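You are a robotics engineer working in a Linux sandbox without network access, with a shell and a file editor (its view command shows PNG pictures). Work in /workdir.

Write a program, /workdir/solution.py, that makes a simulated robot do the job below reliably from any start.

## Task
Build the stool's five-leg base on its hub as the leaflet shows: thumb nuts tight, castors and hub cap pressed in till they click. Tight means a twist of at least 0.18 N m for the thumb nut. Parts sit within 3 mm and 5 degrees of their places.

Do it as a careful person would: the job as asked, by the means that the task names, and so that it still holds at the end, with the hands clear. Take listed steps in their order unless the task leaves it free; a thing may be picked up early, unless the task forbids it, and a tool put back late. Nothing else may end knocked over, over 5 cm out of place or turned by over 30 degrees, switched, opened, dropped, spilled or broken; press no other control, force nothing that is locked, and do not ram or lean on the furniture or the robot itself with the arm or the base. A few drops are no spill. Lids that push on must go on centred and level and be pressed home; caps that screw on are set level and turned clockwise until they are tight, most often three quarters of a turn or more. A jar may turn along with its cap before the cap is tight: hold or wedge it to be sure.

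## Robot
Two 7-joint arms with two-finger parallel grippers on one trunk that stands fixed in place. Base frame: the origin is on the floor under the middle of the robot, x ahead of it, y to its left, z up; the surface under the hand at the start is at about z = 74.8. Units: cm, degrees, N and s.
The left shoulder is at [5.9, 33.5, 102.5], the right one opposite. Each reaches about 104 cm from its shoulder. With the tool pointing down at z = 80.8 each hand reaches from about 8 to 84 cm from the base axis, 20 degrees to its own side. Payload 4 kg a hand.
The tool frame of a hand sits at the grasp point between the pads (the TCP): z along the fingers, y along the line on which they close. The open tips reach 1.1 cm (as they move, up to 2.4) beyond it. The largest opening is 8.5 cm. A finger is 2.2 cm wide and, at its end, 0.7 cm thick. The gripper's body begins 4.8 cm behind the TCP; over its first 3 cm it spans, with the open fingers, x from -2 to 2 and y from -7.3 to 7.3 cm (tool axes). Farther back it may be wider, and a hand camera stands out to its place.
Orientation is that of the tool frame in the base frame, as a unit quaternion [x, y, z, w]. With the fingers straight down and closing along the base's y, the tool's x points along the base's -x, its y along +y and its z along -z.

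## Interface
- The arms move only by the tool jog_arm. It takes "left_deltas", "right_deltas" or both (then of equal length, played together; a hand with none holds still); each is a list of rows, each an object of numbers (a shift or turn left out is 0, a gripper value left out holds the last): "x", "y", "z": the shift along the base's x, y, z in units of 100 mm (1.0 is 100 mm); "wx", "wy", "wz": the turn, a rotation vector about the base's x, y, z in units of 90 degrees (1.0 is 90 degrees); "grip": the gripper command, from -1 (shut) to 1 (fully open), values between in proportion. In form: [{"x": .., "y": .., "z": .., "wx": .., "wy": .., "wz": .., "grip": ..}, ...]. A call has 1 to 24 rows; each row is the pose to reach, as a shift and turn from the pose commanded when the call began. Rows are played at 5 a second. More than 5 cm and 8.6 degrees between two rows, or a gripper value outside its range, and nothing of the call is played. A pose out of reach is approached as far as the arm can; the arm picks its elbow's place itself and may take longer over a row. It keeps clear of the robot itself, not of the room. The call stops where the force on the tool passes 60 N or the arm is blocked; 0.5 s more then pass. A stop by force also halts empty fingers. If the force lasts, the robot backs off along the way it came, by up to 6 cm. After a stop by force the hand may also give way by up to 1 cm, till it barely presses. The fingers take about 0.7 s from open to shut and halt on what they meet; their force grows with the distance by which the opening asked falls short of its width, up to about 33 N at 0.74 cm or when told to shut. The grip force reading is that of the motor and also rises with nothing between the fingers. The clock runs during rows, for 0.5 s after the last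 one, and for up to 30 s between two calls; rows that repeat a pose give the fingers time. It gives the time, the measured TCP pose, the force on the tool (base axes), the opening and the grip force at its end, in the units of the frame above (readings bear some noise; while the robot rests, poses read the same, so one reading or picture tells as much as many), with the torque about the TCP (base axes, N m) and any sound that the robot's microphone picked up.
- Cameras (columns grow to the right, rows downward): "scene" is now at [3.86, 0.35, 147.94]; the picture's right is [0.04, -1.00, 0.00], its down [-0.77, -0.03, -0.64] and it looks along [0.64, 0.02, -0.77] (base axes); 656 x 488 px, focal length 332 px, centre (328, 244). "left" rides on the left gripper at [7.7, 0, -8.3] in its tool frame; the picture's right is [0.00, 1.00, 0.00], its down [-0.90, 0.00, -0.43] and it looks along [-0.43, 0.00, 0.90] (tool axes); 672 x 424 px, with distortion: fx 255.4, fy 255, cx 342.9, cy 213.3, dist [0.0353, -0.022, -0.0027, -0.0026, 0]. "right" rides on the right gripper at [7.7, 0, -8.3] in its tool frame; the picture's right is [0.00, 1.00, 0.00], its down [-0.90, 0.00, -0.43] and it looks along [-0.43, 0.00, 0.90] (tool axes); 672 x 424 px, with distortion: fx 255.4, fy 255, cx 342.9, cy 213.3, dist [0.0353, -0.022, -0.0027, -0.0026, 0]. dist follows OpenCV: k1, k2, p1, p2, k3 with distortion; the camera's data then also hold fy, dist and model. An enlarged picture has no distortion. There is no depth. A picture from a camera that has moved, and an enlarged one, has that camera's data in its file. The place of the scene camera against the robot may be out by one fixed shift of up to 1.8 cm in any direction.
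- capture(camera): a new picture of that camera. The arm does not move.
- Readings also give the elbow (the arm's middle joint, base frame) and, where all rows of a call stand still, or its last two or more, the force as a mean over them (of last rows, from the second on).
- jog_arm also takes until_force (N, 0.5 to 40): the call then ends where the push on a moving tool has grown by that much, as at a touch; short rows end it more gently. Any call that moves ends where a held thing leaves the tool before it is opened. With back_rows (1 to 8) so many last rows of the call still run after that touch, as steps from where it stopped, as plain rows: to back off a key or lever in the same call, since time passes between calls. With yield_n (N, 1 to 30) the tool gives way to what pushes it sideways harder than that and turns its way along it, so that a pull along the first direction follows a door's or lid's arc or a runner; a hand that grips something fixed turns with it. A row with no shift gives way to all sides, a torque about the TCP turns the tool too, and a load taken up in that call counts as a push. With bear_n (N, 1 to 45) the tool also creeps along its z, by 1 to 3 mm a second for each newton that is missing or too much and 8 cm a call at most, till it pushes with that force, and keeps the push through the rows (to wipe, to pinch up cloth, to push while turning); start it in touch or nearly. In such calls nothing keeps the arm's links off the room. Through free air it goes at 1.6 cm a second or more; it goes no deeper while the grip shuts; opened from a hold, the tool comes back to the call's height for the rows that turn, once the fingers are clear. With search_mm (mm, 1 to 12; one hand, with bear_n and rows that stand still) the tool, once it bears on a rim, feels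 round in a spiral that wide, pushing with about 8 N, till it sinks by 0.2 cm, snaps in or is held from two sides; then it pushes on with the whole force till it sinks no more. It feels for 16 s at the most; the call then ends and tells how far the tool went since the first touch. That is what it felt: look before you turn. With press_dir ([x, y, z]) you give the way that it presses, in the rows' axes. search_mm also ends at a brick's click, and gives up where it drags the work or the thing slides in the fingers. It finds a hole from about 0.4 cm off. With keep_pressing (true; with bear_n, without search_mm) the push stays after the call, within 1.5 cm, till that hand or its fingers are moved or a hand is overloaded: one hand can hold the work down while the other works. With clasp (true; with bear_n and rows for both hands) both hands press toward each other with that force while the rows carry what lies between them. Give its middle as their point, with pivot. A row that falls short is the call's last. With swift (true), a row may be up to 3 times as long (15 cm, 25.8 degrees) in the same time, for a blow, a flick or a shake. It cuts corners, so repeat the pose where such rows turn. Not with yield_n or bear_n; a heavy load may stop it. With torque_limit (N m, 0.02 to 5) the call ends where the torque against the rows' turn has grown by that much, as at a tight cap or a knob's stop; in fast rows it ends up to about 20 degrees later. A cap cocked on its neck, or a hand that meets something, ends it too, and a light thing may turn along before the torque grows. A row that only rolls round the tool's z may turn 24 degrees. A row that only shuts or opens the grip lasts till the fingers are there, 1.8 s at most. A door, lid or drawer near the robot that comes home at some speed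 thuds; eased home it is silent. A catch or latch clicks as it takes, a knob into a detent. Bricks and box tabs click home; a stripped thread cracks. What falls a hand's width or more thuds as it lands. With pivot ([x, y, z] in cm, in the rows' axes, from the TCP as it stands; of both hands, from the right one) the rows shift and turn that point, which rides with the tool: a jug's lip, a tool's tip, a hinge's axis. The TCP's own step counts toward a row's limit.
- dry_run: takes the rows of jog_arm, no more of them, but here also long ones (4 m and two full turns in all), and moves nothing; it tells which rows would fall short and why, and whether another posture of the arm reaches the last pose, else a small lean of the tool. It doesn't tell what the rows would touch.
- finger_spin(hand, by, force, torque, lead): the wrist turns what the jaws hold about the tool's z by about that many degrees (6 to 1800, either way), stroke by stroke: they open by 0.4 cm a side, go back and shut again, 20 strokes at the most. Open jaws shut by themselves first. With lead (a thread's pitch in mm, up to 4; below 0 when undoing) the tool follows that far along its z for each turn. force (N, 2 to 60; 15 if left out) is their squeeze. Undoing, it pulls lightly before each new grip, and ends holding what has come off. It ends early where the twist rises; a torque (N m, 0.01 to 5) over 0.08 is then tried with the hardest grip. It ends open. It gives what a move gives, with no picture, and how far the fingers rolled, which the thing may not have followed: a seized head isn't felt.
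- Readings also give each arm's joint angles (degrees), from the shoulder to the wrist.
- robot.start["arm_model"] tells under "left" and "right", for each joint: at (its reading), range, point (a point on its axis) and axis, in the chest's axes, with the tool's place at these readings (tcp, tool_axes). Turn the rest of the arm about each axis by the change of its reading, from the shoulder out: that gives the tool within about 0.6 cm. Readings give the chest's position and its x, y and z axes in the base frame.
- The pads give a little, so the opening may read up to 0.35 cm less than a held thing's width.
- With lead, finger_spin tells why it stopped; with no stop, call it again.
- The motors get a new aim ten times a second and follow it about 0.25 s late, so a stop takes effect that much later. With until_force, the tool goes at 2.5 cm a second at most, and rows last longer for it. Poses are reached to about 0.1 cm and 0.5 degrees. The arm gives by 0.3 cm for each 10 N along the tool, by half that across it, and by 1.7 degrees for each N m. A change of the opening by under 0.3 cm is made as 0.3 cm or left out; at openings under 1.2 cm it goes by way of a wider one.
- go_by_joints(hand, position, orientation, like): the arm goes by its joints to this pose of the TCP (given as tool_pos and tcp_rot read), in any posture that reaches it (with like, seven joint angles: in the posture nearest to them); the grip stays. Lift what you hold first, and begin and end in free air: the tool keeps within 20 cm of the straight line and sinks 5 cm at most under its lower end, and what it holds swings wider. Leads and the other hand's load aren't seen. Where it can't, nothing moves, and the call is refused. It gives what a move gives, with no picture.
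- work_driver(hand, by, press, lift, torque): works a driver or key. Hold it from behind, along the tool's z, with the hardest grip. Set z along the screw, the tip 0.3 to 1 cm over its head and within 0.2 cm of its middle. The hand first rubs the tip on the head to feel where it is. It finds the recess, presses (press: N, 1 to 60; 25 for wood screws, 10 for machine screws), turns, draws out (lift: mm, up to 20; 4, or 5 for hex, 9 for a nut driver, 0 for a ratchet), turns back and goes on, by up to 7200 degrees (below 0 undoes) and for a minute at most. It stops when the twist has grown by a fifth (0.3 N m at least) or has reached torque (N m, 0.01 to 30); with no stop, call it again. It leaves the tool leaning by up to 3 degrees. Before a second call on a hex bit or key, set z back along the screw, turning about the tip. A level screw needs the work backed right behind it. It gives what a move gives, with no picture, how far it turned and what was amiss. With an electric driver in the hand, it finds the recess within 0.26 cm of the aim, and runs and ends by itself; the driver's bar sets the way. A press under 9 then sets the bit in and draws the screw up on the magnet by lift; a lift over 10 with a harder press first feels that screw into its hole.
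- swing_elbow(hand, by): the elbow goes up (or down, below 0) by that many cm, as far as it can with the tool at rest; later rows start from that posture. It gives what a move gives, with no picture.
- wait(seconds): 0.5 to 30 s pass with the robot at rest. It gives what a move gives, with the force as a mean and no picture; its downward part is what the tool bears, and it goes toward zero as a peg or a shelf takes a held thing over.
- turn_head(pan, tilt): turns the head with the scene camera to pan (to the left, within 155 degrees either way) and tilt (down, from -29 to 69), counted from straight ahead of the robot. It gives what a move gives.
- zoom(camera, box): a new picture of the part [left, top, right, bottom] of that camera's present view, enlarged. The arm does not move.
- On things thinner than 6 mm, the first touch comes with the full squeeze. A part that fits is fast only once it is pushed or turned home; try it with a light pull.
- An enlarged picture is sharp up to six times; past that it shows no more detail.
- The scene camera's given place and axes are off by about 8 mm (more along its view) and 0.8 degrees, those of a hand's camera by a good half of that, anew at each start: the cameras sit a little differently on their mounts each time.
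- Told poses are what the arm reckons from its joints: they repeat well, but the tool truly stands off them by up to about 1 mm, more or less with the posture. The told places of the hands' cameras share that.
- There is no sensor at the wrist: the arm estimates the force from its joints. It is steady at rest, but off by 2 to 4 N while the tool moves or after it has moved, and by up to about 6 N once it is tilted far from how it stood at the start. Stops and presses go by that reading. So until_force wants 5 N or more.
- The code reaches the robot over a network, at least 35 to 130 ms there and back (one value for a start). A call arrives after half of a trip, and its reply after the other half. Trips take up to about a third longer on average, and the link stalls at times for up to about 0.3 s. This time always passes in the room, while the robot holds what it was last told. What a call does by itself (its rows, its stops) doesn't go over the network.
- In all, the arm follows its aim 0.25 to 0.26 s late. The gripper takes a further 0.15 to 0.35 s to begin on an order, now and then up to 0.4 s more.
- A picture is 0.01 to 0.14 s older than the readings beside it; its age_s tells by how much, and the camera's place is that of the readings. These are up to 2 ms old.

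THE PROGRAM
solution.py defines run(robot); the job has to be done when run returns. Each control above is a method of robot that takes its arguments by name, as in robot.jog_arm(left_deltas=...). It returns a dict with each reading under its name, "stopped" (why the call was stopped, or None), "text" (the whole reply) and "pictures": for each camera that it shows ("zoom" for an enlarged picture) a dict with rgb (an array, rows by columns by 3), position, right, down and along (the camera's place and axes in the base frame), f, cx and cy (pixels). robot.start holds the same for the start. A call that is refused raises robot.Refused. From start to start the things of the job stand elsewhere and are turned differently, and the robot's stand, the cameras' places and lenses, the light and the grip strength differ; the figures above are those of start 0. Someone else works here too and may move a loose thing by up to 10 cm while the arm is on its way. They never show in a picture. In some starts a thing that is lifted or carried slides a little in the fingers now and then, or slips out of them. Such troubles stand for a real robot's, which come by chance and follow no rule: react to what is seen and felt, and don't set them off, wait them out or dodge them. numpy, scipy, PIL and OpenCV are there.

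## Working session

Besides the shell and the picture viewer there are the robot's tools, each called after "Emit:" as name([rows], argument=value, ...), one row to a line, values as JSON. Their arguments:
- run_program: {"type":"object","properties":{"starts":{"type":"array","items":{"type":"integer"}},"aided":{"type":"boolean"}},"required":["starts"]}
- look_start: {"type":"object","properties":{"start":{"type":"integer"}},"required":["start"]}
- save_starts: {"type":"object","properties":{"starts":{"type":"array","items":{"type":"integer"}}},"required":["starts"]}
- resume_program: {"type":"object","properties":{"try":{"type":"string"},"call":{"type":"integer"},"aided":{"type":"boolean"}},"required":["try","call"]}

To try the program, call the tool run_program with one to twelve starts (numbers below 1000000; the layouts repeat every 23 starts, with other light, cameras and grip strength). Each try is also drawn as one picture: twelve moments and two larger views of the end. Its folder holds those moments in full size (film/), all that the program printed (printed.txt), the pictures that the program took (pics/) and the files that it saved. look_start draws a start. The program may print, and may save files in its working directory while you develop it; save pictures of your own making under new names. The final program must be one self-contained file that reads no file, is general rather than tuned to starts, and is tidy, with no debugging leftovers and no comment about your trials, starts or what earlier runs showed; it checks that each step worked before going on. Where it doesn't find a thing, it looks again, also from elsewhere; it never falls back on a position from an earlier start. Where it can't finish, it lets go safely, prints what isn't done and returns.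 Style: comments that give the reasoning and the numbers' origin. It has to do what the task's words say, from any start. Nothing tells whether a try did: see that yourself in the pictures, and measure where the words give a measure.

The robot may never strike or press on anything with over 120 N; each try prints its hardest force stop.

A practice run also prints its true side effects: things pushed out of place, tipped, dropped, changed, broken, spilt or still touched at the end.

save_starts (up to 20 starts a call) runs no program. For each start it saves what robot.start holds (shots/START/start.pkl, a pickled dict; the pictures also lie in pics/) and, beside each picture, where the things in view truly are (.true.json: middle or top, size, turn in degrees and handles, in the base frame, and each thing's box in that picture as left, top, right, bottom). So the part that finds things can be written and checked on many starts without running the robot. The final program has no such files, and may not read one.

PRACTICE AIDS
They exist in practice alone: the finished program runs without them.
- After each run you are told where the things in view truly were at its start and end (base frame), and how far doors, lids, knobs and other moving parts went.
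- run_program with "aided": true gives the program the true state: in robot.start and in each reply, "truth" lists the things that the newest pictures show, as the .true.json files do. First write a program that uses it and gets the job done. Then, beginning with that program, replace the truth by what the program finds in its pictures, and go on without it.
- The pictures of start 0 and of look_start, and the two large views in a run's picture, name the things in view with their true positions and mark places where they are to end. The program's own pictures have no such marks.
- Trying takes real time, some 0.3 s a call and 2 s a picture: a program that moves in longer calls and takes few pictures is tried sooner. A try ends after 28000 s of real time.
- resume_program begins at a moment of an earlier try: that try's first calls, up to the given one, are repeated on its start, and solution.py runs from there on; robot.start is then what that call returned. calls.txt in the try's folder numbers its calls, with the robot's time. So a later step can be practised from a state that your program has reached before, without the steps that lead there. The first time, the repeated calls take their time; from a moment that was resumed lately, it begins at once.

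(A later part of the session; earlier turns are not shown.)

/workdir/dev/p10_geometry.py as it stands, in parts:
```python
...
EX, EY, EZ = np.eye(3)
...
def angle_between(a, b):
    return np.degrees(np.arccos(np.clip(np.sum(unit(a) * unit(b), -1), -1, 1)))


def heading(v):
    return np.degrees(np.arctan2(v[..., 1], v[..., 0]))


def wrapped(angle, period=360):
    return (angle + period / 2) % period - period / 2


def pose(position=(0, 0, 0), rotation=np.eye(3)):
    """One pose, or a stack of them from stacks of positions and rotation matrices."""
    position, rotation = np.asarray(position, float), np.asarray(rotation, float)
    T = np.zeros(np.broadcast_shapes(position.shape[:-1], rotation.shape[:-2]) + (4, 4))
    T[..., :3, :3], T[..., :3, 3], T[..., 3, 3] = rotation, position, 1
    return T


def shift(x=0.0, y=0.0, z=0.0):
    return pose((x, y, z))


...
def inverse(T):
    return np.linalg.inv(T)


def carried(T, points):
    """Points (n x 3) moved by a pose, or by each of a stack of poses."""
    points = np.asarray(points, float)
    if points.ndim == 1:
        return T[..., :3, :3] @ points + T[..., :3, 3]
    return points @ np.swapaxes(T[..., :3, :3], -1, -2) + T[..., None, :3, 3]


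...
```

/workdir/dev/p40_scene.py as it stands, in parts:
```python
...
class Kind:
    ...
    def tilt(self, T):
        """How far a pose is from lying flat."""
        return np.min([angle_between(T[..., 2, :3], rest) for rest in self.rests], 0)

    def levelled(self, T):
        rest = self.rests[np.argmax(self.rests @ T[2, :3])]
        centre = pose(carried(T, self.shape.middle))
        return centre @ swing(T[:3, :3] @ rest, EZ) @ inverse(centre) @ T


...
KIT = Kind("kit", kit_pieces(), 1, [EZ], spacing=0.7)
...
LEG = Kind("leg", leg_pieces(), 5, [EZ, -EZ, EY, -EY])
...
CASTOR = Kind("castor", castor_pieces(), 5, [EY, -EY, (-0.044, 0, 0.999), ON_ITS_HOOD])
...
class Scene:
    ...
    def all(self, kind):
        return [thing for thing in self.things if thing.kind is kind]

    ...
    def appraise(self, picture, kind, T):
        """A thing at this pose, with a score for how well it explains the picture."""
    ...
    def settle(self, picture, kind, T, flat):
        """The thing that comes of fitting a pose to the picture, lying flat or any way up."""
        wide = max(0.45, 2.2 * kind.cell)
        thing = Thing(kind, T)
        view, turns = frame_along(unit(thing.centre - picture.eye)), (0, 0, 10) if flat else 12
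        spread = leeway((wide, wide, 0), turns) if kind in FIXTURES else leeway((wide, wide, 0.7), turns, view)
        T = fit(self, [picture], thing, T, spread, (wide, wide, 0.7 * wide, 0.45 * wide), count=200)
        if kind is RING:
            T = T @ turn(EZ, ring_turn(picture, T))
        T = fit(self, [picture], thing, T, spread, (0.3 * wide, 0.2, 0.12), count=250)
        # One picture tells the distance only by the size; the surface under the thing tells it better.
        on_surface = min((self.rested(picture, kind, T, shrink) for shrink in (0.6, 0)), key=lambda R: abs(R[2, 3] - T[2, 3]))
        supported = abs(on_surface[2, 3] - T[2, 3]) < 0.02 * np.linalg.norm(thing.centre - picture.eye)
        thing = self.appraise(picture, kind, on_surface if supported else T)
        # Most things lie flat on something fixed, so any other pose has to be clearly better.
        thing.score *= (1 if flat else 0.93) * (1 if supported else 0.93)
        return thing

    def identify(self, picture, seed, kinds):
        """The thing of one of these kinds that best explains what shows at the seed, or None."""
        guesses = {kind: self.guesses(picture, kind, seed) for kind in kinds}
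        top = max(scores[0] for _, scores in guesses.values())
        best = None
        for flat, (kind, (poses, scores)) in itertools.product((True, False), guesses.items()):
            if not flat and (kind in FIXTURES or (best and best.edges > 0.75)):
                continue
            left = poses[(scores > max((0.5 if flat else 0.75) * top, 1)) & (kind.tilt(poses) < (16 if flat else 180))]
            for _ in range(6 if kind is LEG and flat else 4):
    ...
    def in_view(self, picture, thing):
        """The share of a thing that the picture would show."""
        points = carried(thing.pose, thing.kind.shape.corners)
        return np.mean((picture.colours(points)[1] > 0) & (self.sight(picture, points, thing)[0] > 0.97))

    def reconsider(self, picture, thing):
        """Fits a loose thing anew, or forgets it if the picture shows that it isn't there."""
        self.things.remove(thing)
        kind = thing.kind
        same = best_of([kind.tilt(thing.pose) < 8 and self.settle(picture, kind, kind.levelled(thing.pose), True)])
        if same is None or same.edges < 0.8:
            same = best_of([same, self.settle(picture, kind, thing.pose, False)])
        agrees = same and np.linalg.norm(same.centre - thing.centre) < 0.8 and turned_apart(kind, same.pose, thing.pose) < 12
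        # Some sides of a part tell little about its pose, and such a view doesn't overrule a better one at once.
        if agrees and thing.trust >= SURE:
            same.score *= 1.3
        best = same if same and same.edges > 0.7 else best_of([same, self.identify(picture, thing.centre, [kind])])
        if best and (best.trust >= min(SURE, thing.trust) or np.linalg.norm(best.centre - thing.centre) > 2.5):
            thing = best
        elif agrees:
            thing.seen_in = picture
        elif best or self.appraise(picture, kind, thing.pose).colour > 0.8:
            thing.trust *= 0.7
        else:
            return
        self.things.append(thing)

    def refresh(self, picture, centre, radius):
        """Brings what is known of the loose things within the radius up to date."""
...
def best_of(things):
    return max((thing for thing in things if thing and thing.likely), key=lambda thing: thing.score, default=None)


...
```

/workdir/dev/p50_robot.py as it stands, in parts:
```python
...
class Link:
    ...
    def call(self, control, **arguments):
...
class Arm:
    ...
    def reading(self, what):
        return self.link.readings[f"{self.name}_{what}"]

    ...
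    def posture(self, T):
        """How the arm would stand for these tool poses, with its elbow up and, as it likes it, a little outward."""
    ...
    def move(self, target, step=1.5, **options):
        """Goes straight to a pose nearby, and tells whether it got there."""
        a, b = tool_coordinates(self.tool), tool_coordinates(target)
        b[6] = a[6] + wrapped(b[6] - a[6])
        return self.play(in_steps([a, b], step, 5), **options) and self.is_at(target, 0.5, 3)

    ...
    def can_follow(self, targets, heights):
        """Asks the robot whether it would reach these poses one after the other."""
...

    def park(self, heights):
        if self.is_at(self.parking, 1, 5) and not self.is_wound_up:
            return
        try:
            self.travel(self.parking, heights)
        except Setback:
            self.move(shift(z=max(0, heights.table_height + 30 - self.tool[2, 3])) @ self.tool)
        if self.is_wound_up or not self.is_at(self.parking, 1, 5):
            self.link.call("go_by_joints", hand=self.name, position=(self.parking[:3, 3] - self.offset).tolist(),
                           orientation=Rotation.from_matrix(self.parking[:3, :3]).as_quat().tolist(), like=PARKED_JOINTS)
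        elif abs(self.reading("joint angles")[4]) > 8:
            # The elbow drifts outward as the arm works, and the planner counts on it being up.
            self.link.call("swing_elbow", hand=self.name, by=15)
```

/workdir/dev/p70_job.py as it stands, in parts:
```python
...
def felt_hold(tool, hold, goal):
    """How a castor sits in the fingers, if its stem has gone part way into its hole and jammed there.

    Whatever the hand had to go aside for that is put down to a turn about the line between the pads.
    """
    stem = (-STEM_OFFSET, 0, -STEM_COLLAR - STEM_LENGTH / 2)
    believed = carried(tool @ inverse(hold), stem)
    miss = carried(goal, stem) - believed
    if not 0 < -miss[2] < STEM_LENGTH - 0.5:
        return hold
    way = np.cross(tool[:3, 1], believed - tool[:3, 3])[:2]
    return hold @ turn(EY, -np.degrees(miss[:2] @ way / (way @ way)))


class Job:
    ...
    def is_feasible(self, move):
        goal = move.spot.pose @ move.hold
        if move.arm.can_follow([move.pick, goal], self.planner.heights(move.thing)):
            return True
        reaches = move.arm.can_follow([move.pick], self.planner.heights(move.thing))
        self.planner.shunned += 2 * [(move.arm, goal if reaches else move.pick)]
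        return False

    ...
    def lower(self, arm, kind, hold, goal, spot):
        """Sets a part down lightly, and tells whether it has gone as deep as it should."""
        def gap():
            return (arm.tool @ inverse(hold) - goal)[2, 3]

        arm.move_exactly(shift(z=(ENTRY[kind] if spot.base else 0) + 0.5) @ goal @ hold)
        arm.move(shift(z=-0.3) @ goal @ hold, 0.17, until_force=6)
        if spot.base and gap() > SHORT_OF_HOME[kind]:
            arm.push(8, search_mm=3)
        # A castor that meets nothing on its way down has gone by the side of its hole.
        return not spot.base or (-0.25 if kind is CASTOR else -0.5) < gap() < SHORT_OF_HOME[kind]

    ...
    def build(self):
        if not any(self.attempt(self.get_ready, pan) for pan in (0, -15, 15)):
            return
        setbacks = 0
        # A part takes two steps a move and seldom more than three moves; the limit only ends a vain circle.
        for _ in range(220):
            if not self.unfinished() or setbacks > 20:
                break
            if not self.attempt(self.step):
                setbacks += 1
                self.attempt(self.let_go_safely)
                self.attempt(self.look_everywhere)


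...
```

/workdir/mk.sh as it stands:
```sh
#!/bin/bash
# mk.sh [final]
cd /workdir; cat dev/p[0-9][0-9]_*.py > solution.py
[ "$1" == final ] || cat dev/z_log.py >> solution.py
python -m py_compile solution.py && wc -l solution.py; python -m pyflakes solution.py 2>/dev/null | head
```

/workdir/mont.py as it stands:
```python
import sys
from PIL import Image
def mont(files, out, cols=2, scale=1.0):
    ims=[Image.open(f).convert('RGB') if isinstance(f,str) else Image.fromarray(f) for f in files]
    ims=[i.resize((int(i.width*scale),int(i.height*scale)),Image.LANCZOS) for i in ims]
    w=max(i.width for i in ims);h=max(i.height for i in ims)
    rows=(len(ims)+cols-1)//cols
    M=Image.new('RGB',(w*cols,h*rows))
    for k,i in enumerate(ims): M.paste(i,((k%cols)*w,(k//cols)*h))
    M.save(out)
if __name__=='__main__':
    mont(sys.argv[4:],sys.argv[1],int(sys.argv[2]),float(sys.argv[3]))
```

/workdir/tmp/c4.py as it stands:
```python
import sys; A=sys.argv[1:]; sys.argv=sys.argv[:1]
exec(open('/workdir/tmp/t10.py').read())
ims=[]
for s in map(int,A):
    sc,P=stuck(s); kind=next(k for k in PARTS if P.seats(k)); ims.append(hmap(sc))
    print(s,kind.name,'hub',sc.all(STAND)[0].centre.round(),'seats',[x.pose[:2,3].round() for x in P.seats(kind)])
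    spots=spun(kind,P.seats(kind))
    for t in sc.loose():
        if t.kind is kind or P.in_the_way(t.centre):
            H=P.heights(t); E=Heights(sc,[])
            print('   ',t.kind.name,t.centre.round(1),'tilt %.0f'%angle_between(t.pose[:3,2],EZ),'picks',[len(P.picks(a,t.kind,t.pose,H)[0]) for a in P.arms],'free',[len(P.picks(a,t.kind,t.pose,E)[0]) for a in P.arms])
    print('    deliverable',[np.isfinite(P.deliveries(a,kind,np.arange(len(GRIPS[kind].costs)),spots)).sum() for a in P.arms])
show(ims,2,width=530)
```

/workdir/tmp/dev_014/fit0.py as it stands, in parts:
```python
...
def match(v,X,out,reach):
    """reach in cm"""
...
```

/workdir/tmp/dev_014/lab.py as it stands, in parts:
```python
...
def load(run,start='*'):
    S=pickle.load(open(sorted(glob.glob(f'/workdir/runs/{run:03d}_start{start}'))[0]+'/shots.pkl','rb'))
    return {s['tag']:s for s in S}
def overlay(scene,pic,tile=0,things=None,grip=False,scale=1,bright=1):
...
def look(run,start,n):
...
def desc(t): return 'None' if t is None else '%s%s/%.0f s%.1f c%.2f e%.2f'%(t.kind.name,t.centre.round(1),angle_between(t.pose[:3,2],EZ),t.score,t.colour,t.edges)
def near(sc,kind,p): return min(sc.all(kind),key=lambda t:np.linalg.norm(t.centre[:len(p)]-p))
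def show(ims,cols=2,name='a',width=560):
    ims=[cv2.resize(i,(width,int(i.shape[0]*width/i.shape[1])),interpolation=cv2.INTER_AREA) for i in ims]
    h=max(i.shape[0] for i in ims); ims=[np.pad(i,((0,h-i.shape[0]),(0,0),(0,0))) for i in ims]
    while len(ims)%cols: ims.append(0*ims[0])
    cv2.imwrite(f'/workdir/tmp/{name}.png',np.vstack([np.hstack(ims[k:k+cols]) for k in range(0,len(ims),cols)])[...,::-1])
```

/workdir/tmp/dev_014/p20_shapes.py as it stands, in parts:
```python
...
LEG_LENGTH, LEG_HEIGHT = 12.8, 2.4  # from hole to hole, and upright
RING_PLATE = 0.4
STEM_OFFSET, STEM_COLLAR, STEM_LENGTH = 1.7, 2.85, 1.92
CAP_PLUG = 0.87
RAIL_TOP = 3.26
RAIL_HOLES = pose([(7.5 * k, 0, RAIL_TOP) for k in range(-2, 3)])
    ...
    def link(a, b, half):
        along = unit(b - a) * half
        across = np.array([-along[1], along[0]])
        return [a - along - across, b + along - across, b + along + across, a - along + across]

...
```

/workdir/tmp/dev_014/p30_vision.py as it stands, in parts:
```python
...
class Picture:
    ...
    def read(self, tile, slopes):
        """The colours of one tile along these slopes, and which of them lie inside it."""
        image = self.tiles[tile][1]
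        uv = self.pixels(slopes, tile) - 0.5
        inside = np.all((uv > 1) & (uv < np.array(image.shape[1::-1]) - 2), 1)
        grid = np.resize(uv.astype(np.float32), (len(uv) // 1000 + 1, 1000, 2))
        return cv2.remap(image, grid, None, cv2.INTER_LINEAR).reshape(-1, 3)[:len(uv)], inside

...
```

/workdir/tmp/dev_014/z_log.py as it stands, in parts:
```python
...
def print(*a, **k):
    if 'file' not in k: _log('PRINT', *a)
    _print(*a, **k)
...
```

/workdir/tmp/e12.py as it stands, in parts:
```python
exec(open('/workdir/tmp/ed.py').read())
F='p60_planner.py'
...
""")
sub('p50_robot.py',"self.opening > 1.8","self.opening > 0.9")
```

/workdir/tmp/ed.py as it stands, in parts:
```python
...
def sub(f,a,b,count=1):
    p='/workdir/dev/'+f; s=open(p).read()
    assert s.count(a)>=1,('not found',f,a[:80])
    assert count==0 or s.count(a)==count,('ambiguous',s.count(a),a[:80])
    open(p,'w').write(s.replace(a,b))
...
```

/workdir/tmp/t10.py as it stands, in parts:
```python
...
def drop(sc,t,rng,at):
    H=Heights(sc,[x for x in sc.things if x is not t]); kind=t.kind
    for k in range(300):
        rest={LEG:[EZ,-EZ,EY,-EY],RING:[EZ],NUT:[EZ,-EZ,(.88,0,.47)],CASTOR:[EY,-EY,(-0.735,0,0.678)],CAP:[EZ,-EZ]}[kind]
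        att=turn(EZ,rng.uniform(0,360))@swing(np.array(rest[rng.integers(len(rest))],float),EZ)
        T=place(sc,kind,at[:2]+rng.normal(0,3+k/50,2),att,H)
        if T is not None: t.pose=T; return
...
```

```bash
cd /workdir; cat > tmp/a.py <<'E'
exec(open('/workdir/dev/lab.py').read())
ims=[]
for n in (464,471,482,486):
    sc,pic,d=look(17,4,n); t=near(sc,CASTOR,(62.4,-15.5))
    print(n,desc(t),heading(t.pose[:3,0]),[(x['centre'],x['yaw'],x['tilt']) for x in d['truth'] if x['name']=='stool castor' and abs(x['centre'][0]-62)<3 and x['centre'][1]<-12])
    ims.append(overlay(sc,pic,1,[t] if n!=482 else [],bright=1.4))
    if n==471:
        print(desc(sc.appraise(pic,CASTOR,t.pose)),sc.in_view(pic,t),pic.balance); sc.things.remove(t)
        print(desc(sc.settle(pic,CASTOR,CASTOR.levelled(t.pose),True)),desc(sc.identify(pic,t.centre,[CASTOR])))
show(ims,2)
E
python tmp/a.py
```

```text
464 castor[ 62.3 -15.5  81.8]/0 s0.0 c0.00 e0.00 -164.79564923459236 [([62.3, -15.5, 81.8], -165.0, 1)]
471 castor[ 62.4 -15.5  78.7]/0 s0.0 c0.00 e0.55 -165.035474865876 [([62.4, -15.4, 78.6], -165.0, 3)]
castor[ 62.4 -15.5  78.7]/0 s-15.1 c-0.34 e0.43 0.9334677419354839 [0.92 0.88 0.86]
castor[ 62.4 -15.6  78.7]/3 s84.8 c-0.01 e0.79 None
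482 castor[72.8 -7.4 76.2]/90 s0.0 c0.00 e0.43 24.349322536484085 [([62.4, -15.4, 78.6], -165.0, 3)]
486 castor[ 62.  -15.6  78. ]/30 s0.0 c0.00 e0.85 20.70797490970098 [([62.4, -15.4, 78.6], -165.0, 3)]
```

View /workdir/tmp/a.png

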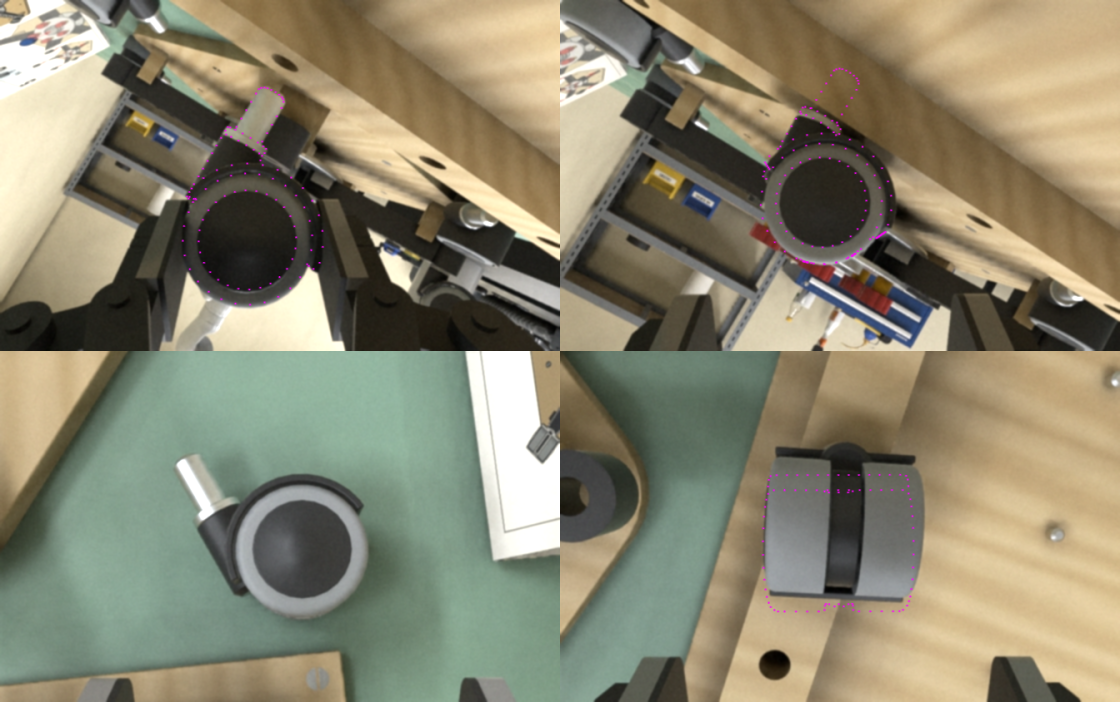

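```bash
cd /workdir; for s in 10 33 0 4 8 7 1 3 6; do echo -n "$s: short $(grep -c 'short row' runs/017_start$s/log.txt) steps $(grep -cE 'inspect|TRANSFER' runs/017_start$s/log.txt) tr $(grep -c TRANSFER runs/017_start$s/log.txt); "; done; echo; cat runs/017_*/log.txt | grep -o "joint [0-9, ]* at its end\|out of reach\|the robot itself" | sort | uniq -c
cat > tmp/a.py <<'E'
import re
exec(open('/workdir/dev/lab.py').read())
class L: readings={}
R=[]
for run in sorted(glob.glob('/workdir/runs/017_*')):
    Q={}; last={}
    for l in open(run+'/calls.log'):
        m=re.match(r'(\d+) t\d+ \w+ (left|right).* q(\[[^\]]*\])',l)
        if m: last[m[2]]=eval(m[3])
        Q[int(l.split()[0])]=dict(last)
    row=[]
    for f in sorted(glob.glob(run+'/look*.pkl')):
        d=pickle.load(open(f,'rb'))
        if d['tool'] is None: continue
        a=Arm(L,d['cam']); q=Q[int(f[-8:-4])][d['cam']]; p=a.posture(d['tool'])
        row.append((wrapped(-a.side*q[6]-p.roll),p.bend,p.stretch,q[2]*a.side,q[4]*a.side)); 
    row=np.array(row); R.append(row); print(run[-7:],np.percentile(np.abs(row[:,0]),[50,75,90,97,100]).round())
R=np.vstack(R); print(np.percentile(R[:,0],[1,5,25,50,75,95,99]).round())
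E
python tmp/a.py; grep -B3 -A3 "fell short" runs/017_start{0,7}/log.txt | cut -c1-200 | sed 's/runs.017_//; s/.log.txt//'
```

```text
10: short 18 steps 87 tr 40; 33: short 9 steps 70 tr 35; 0: short 2 steps 58 tr 28; 4: short 12 steps 74 tr 40; 8: short 13 steps 62 tr 29; 7: short 1 steps 61 tr 29; 1: short 9 steps 58 tr 28; 3: short 5 steps 54 tr 25; 6: short 27 steps 66 tr 29; 
     16 joint 2, 7 at its end
      2 joint 4, 6 at its end
      2 joint 4, 7 at its end
      2 joint 6 at its end
     17 joint 6, 7 at its end
     57 joint 7 at its end
_start0 [10. 16. 25. 33. 40.]
_start1 [10. 16. 24. 39. 51.]
start10 [ 9. 14. 22. 38. 55.]
_start3 [ 8. 15. 27. 37. 50.]
start33 [ 9. 15. 27. 35. 72.]
_start4 [ 8. 17. 28. 34. 60.]
_start6 [10. 19. 28. 39. 83.]
_start7 [ 7. 15. 23. 39. 55.]
_start8 [ 9. 17. 24. 32. 46.]
[-41. -26.  -9.  -0.   8.  26.  44.]
start0-#696 t1975    in hand [0.19 0.06 0.03 0.75 3.09 1.18] goal [-0.09  0.08  0.  ] true[-0.13  0.11 -0.15]/3
start0-#701 t1998    lower True [ 0.25  0.1   0.07 -0.24  2.    1.78] F [2.2, 9.4, 6.6]
start0-#705 t2002 inspect left castor[ 37.9 -20.9  78.7]/3 e0.65 -> leg[70.  4. 83.] c1.9 w4.4+2.0 lean 12/15
start0:#709 t2011 PRINT the left arm fell short of a pose
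start0-#709 t2011 inspect left castor[ 37.9 -20.9  78.7]/3 e0.65 -> leg[70.  4. 83.] c2.8 w4.4+2.0 lean 12/15
start0-#714 t2018 TRANSFER left castor[ 37.9 -20.9  78.7]/3 e0.84 -> leg[70.  4. 83.] c1.3 w4.4+2.0 lean 12/15
start0-#720 t2024    between True e0.89 [-0.06  0.06  0.01] 2.4 true[-0.01  0.2  -0.1 ]/3
--
start7-#605 t1910    heard snap
start7-#610 t1915    sits True e0.86 [-0.02 -0.04  0.03] 1.0 true[-0.09 -0.22 -0.2 ]/0
start7-#610 t1915 inspect right castor[43.5 14.3 77.2]/106 e0.71 -> kit[ 67. -10.  80.] c7.5 w4.8+2.0 lean 49/60
start7:#616 t1938 PRINT the right arm fell short of a pose
start7-#616 t1938 inspect right castor[43.5 14.3 77.2]/106 e0.71 -> kit[ 60. -10.  80.] c7.0 w4.3+2.0 lean 41/64
start7-#621 t1944 TRANSFER right castor[43.7 14.2 77.3]/106 e0.62 -> kit[ 60. -10.  80.] c5.7 w4.3+2.0 lean 42/64
start7-#627 t1955    between True e0.69 [-0.16  0.26  0.2 ] 0.5 true[-0.12  0.13  0.06]/106
```

```bash
cd /workdir; cat > tmp/e.py <<'E'
exec(open('/workdir/tmp/ed.py').read())
F='p40_scene.py'
sub(F,'''        thing.score *= (1 if flat else 0.93) * (1 if supported else 0.93)
        return thing
''','''        thing.score *= (1 if flat else 0.93) * (1 if supported else 0.93)
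        if kind is CASTOR and self.would_topple(thing.pose):
            thing.score, thing.edges, thing.trust = 0.6 * np.array([thing.score, thing.edges, thing.trust])
        return thing

    def would_topple(self, T):
        """A castor can only stand with its stem in a hole. From above it looks much the same when turned right round."""
        holes = [hole for kit in self.all(KIT) for hole in kit.pose @ RAIL_HOLES]
        holes += [leg.pose @ shift(LEG_LENGTH) for leg in self.all(LEG)]
        stem = carried(T, STEM_MIDDLE)
        return angle_between(T[:3, 2], EZ) < 40 and all(np.linalg.norm(stem[:2] - hole[:2, 3]) > 1 for hole in holes)
''')
sub(F,'''        same = best_of([kind.tilt(thing.pose) < 8 and self.settle(picture, kind, kind.levelled(thing.pose), True)])
        if same is None or same.edges < 0.8:
            same = best_of([same, self.settle(picture, kind, thing.pose, False)])
''','''        fits = [self.settle(picture, kind, kind.levelled(thing.pose), True)] if kind.tilt(thing.pose) < 8 else []
        if not fits or fits[0].edges < 0.8:
            fits.append(self.settle(picture, kind, thing.pose, False))
        # Against the room, or against things of its own colour, only the edges can tell that it is still there.
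        same = best_of(fits) or next((other for other in fits if other.edges > 0.65), None)
''')
sub(F,'''        best = same if same and same.edges > 0.7 else best_of([same, self.identify(picture, thing.centre, [kind])])
''','''        best = same if same and same.edges > 0.7 else best_of([same, self.identify(picture, thing.centre, [kind])])
''')
sub('p20_shapes.py','''STEM_OFFSET, STEM_COLLAR, STEM_LENGTH = 1.7, 2.85, 1.92
''','''STEM_OFFSET, STEM_COLLAR, STEM_LENGTH = 1.7, 2.85, 1.92
STEM_MIDDLE = np.array([-STEM_OFFSET, 0, -STEM_COLLAR - STEM_LENGTH / 2])
''')
F='p70_job.py'
sub(F,'''    stem = (-STEM_OFFSET, 0, -STEM_COLLAR - STEM_LENGTH / 2)
    believed = carried(tool @ inverse(hold), stem)
    miss = carried(goal, stem) - believed
''','''    believed = carried(tool @ inverse(hold), STEM_MIDDLE)
    miss = carried(goal, STEM_MIDDLE) - believed
''')
sub(F,"(-0.25 if kind is CASTOR else -0.5)","(-0.18 if kind is CASTOR else -0.5)")
sub(F,'''        goal = move.spot.pose @ move.hold
        if move.arm.can_follow(''','''        goal = move.spot.pose @ move.hold
        move.arm.raise_elbow(15)
        if move.arm.can_follow(''')
sub(F,"range(220)","range(300)")
F='p50_robot.py'
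sub(F,'''        elif abs(self.reading("joint angles")[4]) > 8:
            # The elbow drifts outward as the arm works, and the planner counts on it being up.
            self.link.call("swing_elbow", hand=self.name, by=15)
''','''        else:
            self.raise_elbow(8)
''')
sub(F,'''    def park(self, heights):
''','''    def raise_elbow(self, tolerance):
        """The elbow drifts aside as the arm works, which uses up the last joint's range. The planner counts on it being up."""
        if abs(wrapped(self.roll - self.posture(self.tool).roll)) > tolerance:
            self.link.call("swing_elbow", hand=self.name, by=15)

    def park(self, heights):
''')
E
python tmp/e.py; ./mk.sh; grep -h swing runs/017_start6/calls.log | head -5 | cut -c1-220;  cat runs/017_*/log.txt runs/015_*/log.txt | grep -A1 -B8 "heard snap" | grep "lower True" | awk '{gsub(/[\[\]]/," "); print $7}' | sort -n | awk '{a[NR]=$1} END{print a[1],a[2],a[3],a[int(NR/2)],a[NR]}'
cat > tmp/a.py <<'E'
exec(open('/workdir/dev/lab.py').read())
for n in (471,482,486,525,570,579,618,656):
    sc,pic,d=look(17,4,n); t=near(sc,CASTOR,(62.4,-15.5))
    sc.refresh(pic,np.array([62.4,-15.5,78.7]),13); t=near(sc,CASTOR,(62.4,-15.5))
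    print(n,desc(t),heading(t.pose[:3,0]).round())
E
python tmp/a.py
```

```text
2098 solution.py
6 t16 swing_elbow right  {'by': 15} p[29.97, -72.98, 99.0] F[-1.7, -0.2, 1.6] T[-0.06, -0.14, -0.11] w8.53 q[-61, 24, -2, 86, 1, 70, 69]  {'right hand out of reach, approached as far as the arm can': 'row 1'}
140 t265 swing_elbow right  {'by': 15} p[30.17, -72.96, 98.88] F[-0.4, 0.6, 0.2] T[-0.22, -0.07, 0.19] w5.28 q[-64, 25, -8, 86, 3, 70, 66]  {'right hand out of reach, approached as far as the arm can': 'row 1'}
270 t483 swing_elbow left  {'by': 15} p[29.99, 72.99, 98.93] F[0.1, -1.0, -0.5] T[0.26, -0.22, 0.0] w3.96 q[-64, 25, -7, 86, 3, 70, 67]  {'left hand out of reach, approached as far as the arm can': 'row 1'}
570 t1806 swing_elbow right  {'by': 15} p[30.08, -72.95, 98.87] F[-0.8, 0.8, 0.1] T[-0.16, -0.1, -0.1] w5.32 q[-45, 25, 21, 87, -9, 70, 78]  {'right hand out of reach, approached as far as the arm can': 'row 1'}
-0.15 -0.14 -0.11 0.16 0.44
471 castor[ 62.4 -15.6  78.7]/3 s110.2 c-0.01 e0.79 -165.0
482 castor[72.8 -7.4 76.2]/90 s0.0 c0.00 e0.43 24.0
486 castor[ 62.3 -15.5  78.7]/3 s143.8 c2.59 e0.93 -165.0
525 castor[ 62.3 -15.5  78.7]/3 s135.6 c2.56 e0.94 -165.0
570 castor[ 62.4 -15.5  78.7]/3 s131.3 c2.48 e0.91 -166.0
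579 castor[ 62.3 -15.5  78.7]/3 s130.5 c2.61 e0.81 -166.0
618 castor[ 62.3 -15.4  78.7]/3 s133.0 c2.26 e0.86 -168.0
656 castor[ 62.3 -15.4  78.7]/3 s132.7 c2.62 e0.84 -169.0
```

```bash
cd /workdir; sed -i 's/if _D\[.idle.\] > 22/if _D["idle"] > 45/' dev/z_log.py; ./mk.sh; python tmp/c4.py 118; timeout 400 python tmp/t11.py c '017_start[046]' '015_start3[01]' > tmp/o1.txt; grep -v None tmp/o1.txt | cut -c1-140 | tail -30; grep None tmp/o1.txt | awk '$9<45' | cut -c1-140
```

```text
2098 solution.py
118 castor hub [63. 14. 78.] seats [array([81., 14.])]
    castor [83.2 19.1 75.5] tilt 47 picks [0, 0] free [0, 3]
    deliverable [np.int64(6), np.int64(0)]
017_start6/look0101.pkl [43.4, -12.3, 77.4] true 90 slant 53 f607 castor[ 44.7 -12.2  78. ]/114 s92.0 c1.27 e0.29
017_start6/look0409.pkl [59.9, -25.4, 78.6] true 3 slant 49 f255 castor[ 56.2 -27.3  77. ]/41 s57.4 c1.70 e0.31
017_start6/look0503.pkl [44.8, -25.0, 78.6] true 3 slant 54 f255 castor[ 43.8 -25.4  80.1]/103 s83.1 c1.44 e0.41
015_start30/look0078.pkl [43.5, 14.2, 77.3] true 106 slant 65 f255 castor[42.6 13.7 76.9]/93 s50.9 c1.28 e0.37
015_start30/look0133.pkl [52.3, -10.0, 78.6] true 3 slant 68 f618 castor[52.6 -1.6 77.4]/33 s53.7 c1.98 e0.14
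015_start30/look0173.pkl [79.4, -4.0, 76.4] true 77 slant 43 f255 castor[80.1 -4.9 76.5]/3 s31.4 c1.26 e0.20
015_start30/look0318.pkl [68.8, 38.7, 76.2] true 90 slant 20 f255 castor[69.2 38.5 77.5]/51 s48.6 c1.23 e0.33
015_start30/look0432.pkl [43.5, 14.2, 77.3] true 106 slant 65 f255 castor[41.2 16.1 75.8]/88 s34.5 c1.25 e0.29
015_start30/look0452.pkl [52.3, -10.0, 78.6] true 3 slant 59 f255 castor[ 53.8 -10.   79.8]/47 s120.5 c1.24 e0.59
015_start30/look0492.pkl [43.5, 14.2, 77.3] true 106 slant 49 f255 castor[42.2 14.8 76.4]/67 s57.5 c1.57 e0.37
015_start30/look0560.pkl [52.3, -10.0, 78.6] true 3 slant 59 f255 castor[56.  -8.8 78.7]/56 s105.0 c1.46 e0.57
015_start30/look0597.pkl [52.3, -10.0, 78.6] true 3 slant 33 f255 castor[51.1 -9.5 78.8]/47 s90.5 c1.67 e0.47
015_start30/look0619.pkl [52.3, -10.0, 78.6] true 3 slant 40 f255 castor[ 52.9 -10.1  80.6]/114 s86.0 c1.30 e0.50
015_start30/look0719.pkl [45.3, -8.8, 78.6] true 3 slant 65 f642 castor[52.6 -1.6 76.6]/47 s70.4 c2.10 e0.18
015_start30/look0764.pkl [79.4, -4.0, 76.4] true 77 slant 70 f397 castor[81.8 -5.2 77.8]/133 s73.1 c1.23 e0.25
015_start30/look0771.pkl [67.8, -11.1, 78.6] true 3 slant 67 f620 castor[ 70.9 -15.4  78.4]/51 s90.6 c1.66 e0.24
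015_start30/look0882.pkl [55.5, -9.6, 78.6] true 0 slant 68 f626 castor[ 57.7 -17.1  77.9]/93 s97.6 c2.21 e0.26
015_start30/look0917.pkl [46.2, 36.2, 76.2] true 90 slant 70 f700 castor[47.4 34.9 75.5]/47 s50.8 c1.60 e0.21
015_start31/look0128.pkl [41.2, -4.2, 77.4] true 90 slant 47 f255 castor[41.6 -5.2 77.5]/3 s35.3 c1.27 e0.20
015_start31/look0141.pkl [38.1, -25.4, 78.6] true 2 slant 67 f639 castor[ 36.7 -33.9  77.8]/104 s71.7 c1.72 e0.22
015_start31/look0147.pkl [66.9, -12.4, 76.8] true 128 slant 40 f255 castor[ 67.3 -12.   77.2]/157 s80.0 c1.57 e0.57
015_start31/look0153.pkl [66.9, -12.4, 76.8] true 128 slant 56 f255 castor[ 67.4 -10.3  77.7]/143 s55.9 c1.25 e0.38
015_start31/look0170.pkl [41.2, -4.2, 77.4] true 90 slant 23 f755 castor[42.1 -5.3 76.6]/44 s45.7 c1.65 e0.29
015_start31/look0389.pkl [55.9, -30.6, 77.0] true 90 slant 32 f255 castor[ 55.9 -29.4  76.9]/19 s26.4 c1.41 e0.19
015_start31/look0495.pkl [51.0, 23.9, 76.2] true 90 slant 45 f255 castor[52.8 23.2 76.9]/41 s34.8 c1.09 e0.30
015_start31/look0500.pkl [51.0, 23.9, 76.2] true 90 slant 58 f255 castor[46.6 26.1 77.6]/126 s67.9 c1.91 e0.11
015_start31/look0515.pkl [38.2, -25.4, 78.6] true 3 slant 70 f641 castor[ 36.4 -35.1  78.2]/136 s87.9 c1.66 e0.20
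015_start31/look0642.pkl [51.0, 23.9, 76.2] true 90 slant 24 f725 castor[51.7 23.3 76.4]/40 s34.5 c1.49 e0.21
015_start31/look0687.pkl [42.3, -25.0, 78.6] true 3 slant 67 f605 castor[ 42.4 -16.8  78.2]/43 s63.0 c1.25 e0.19
362 seen 228 odd 93 bad
```

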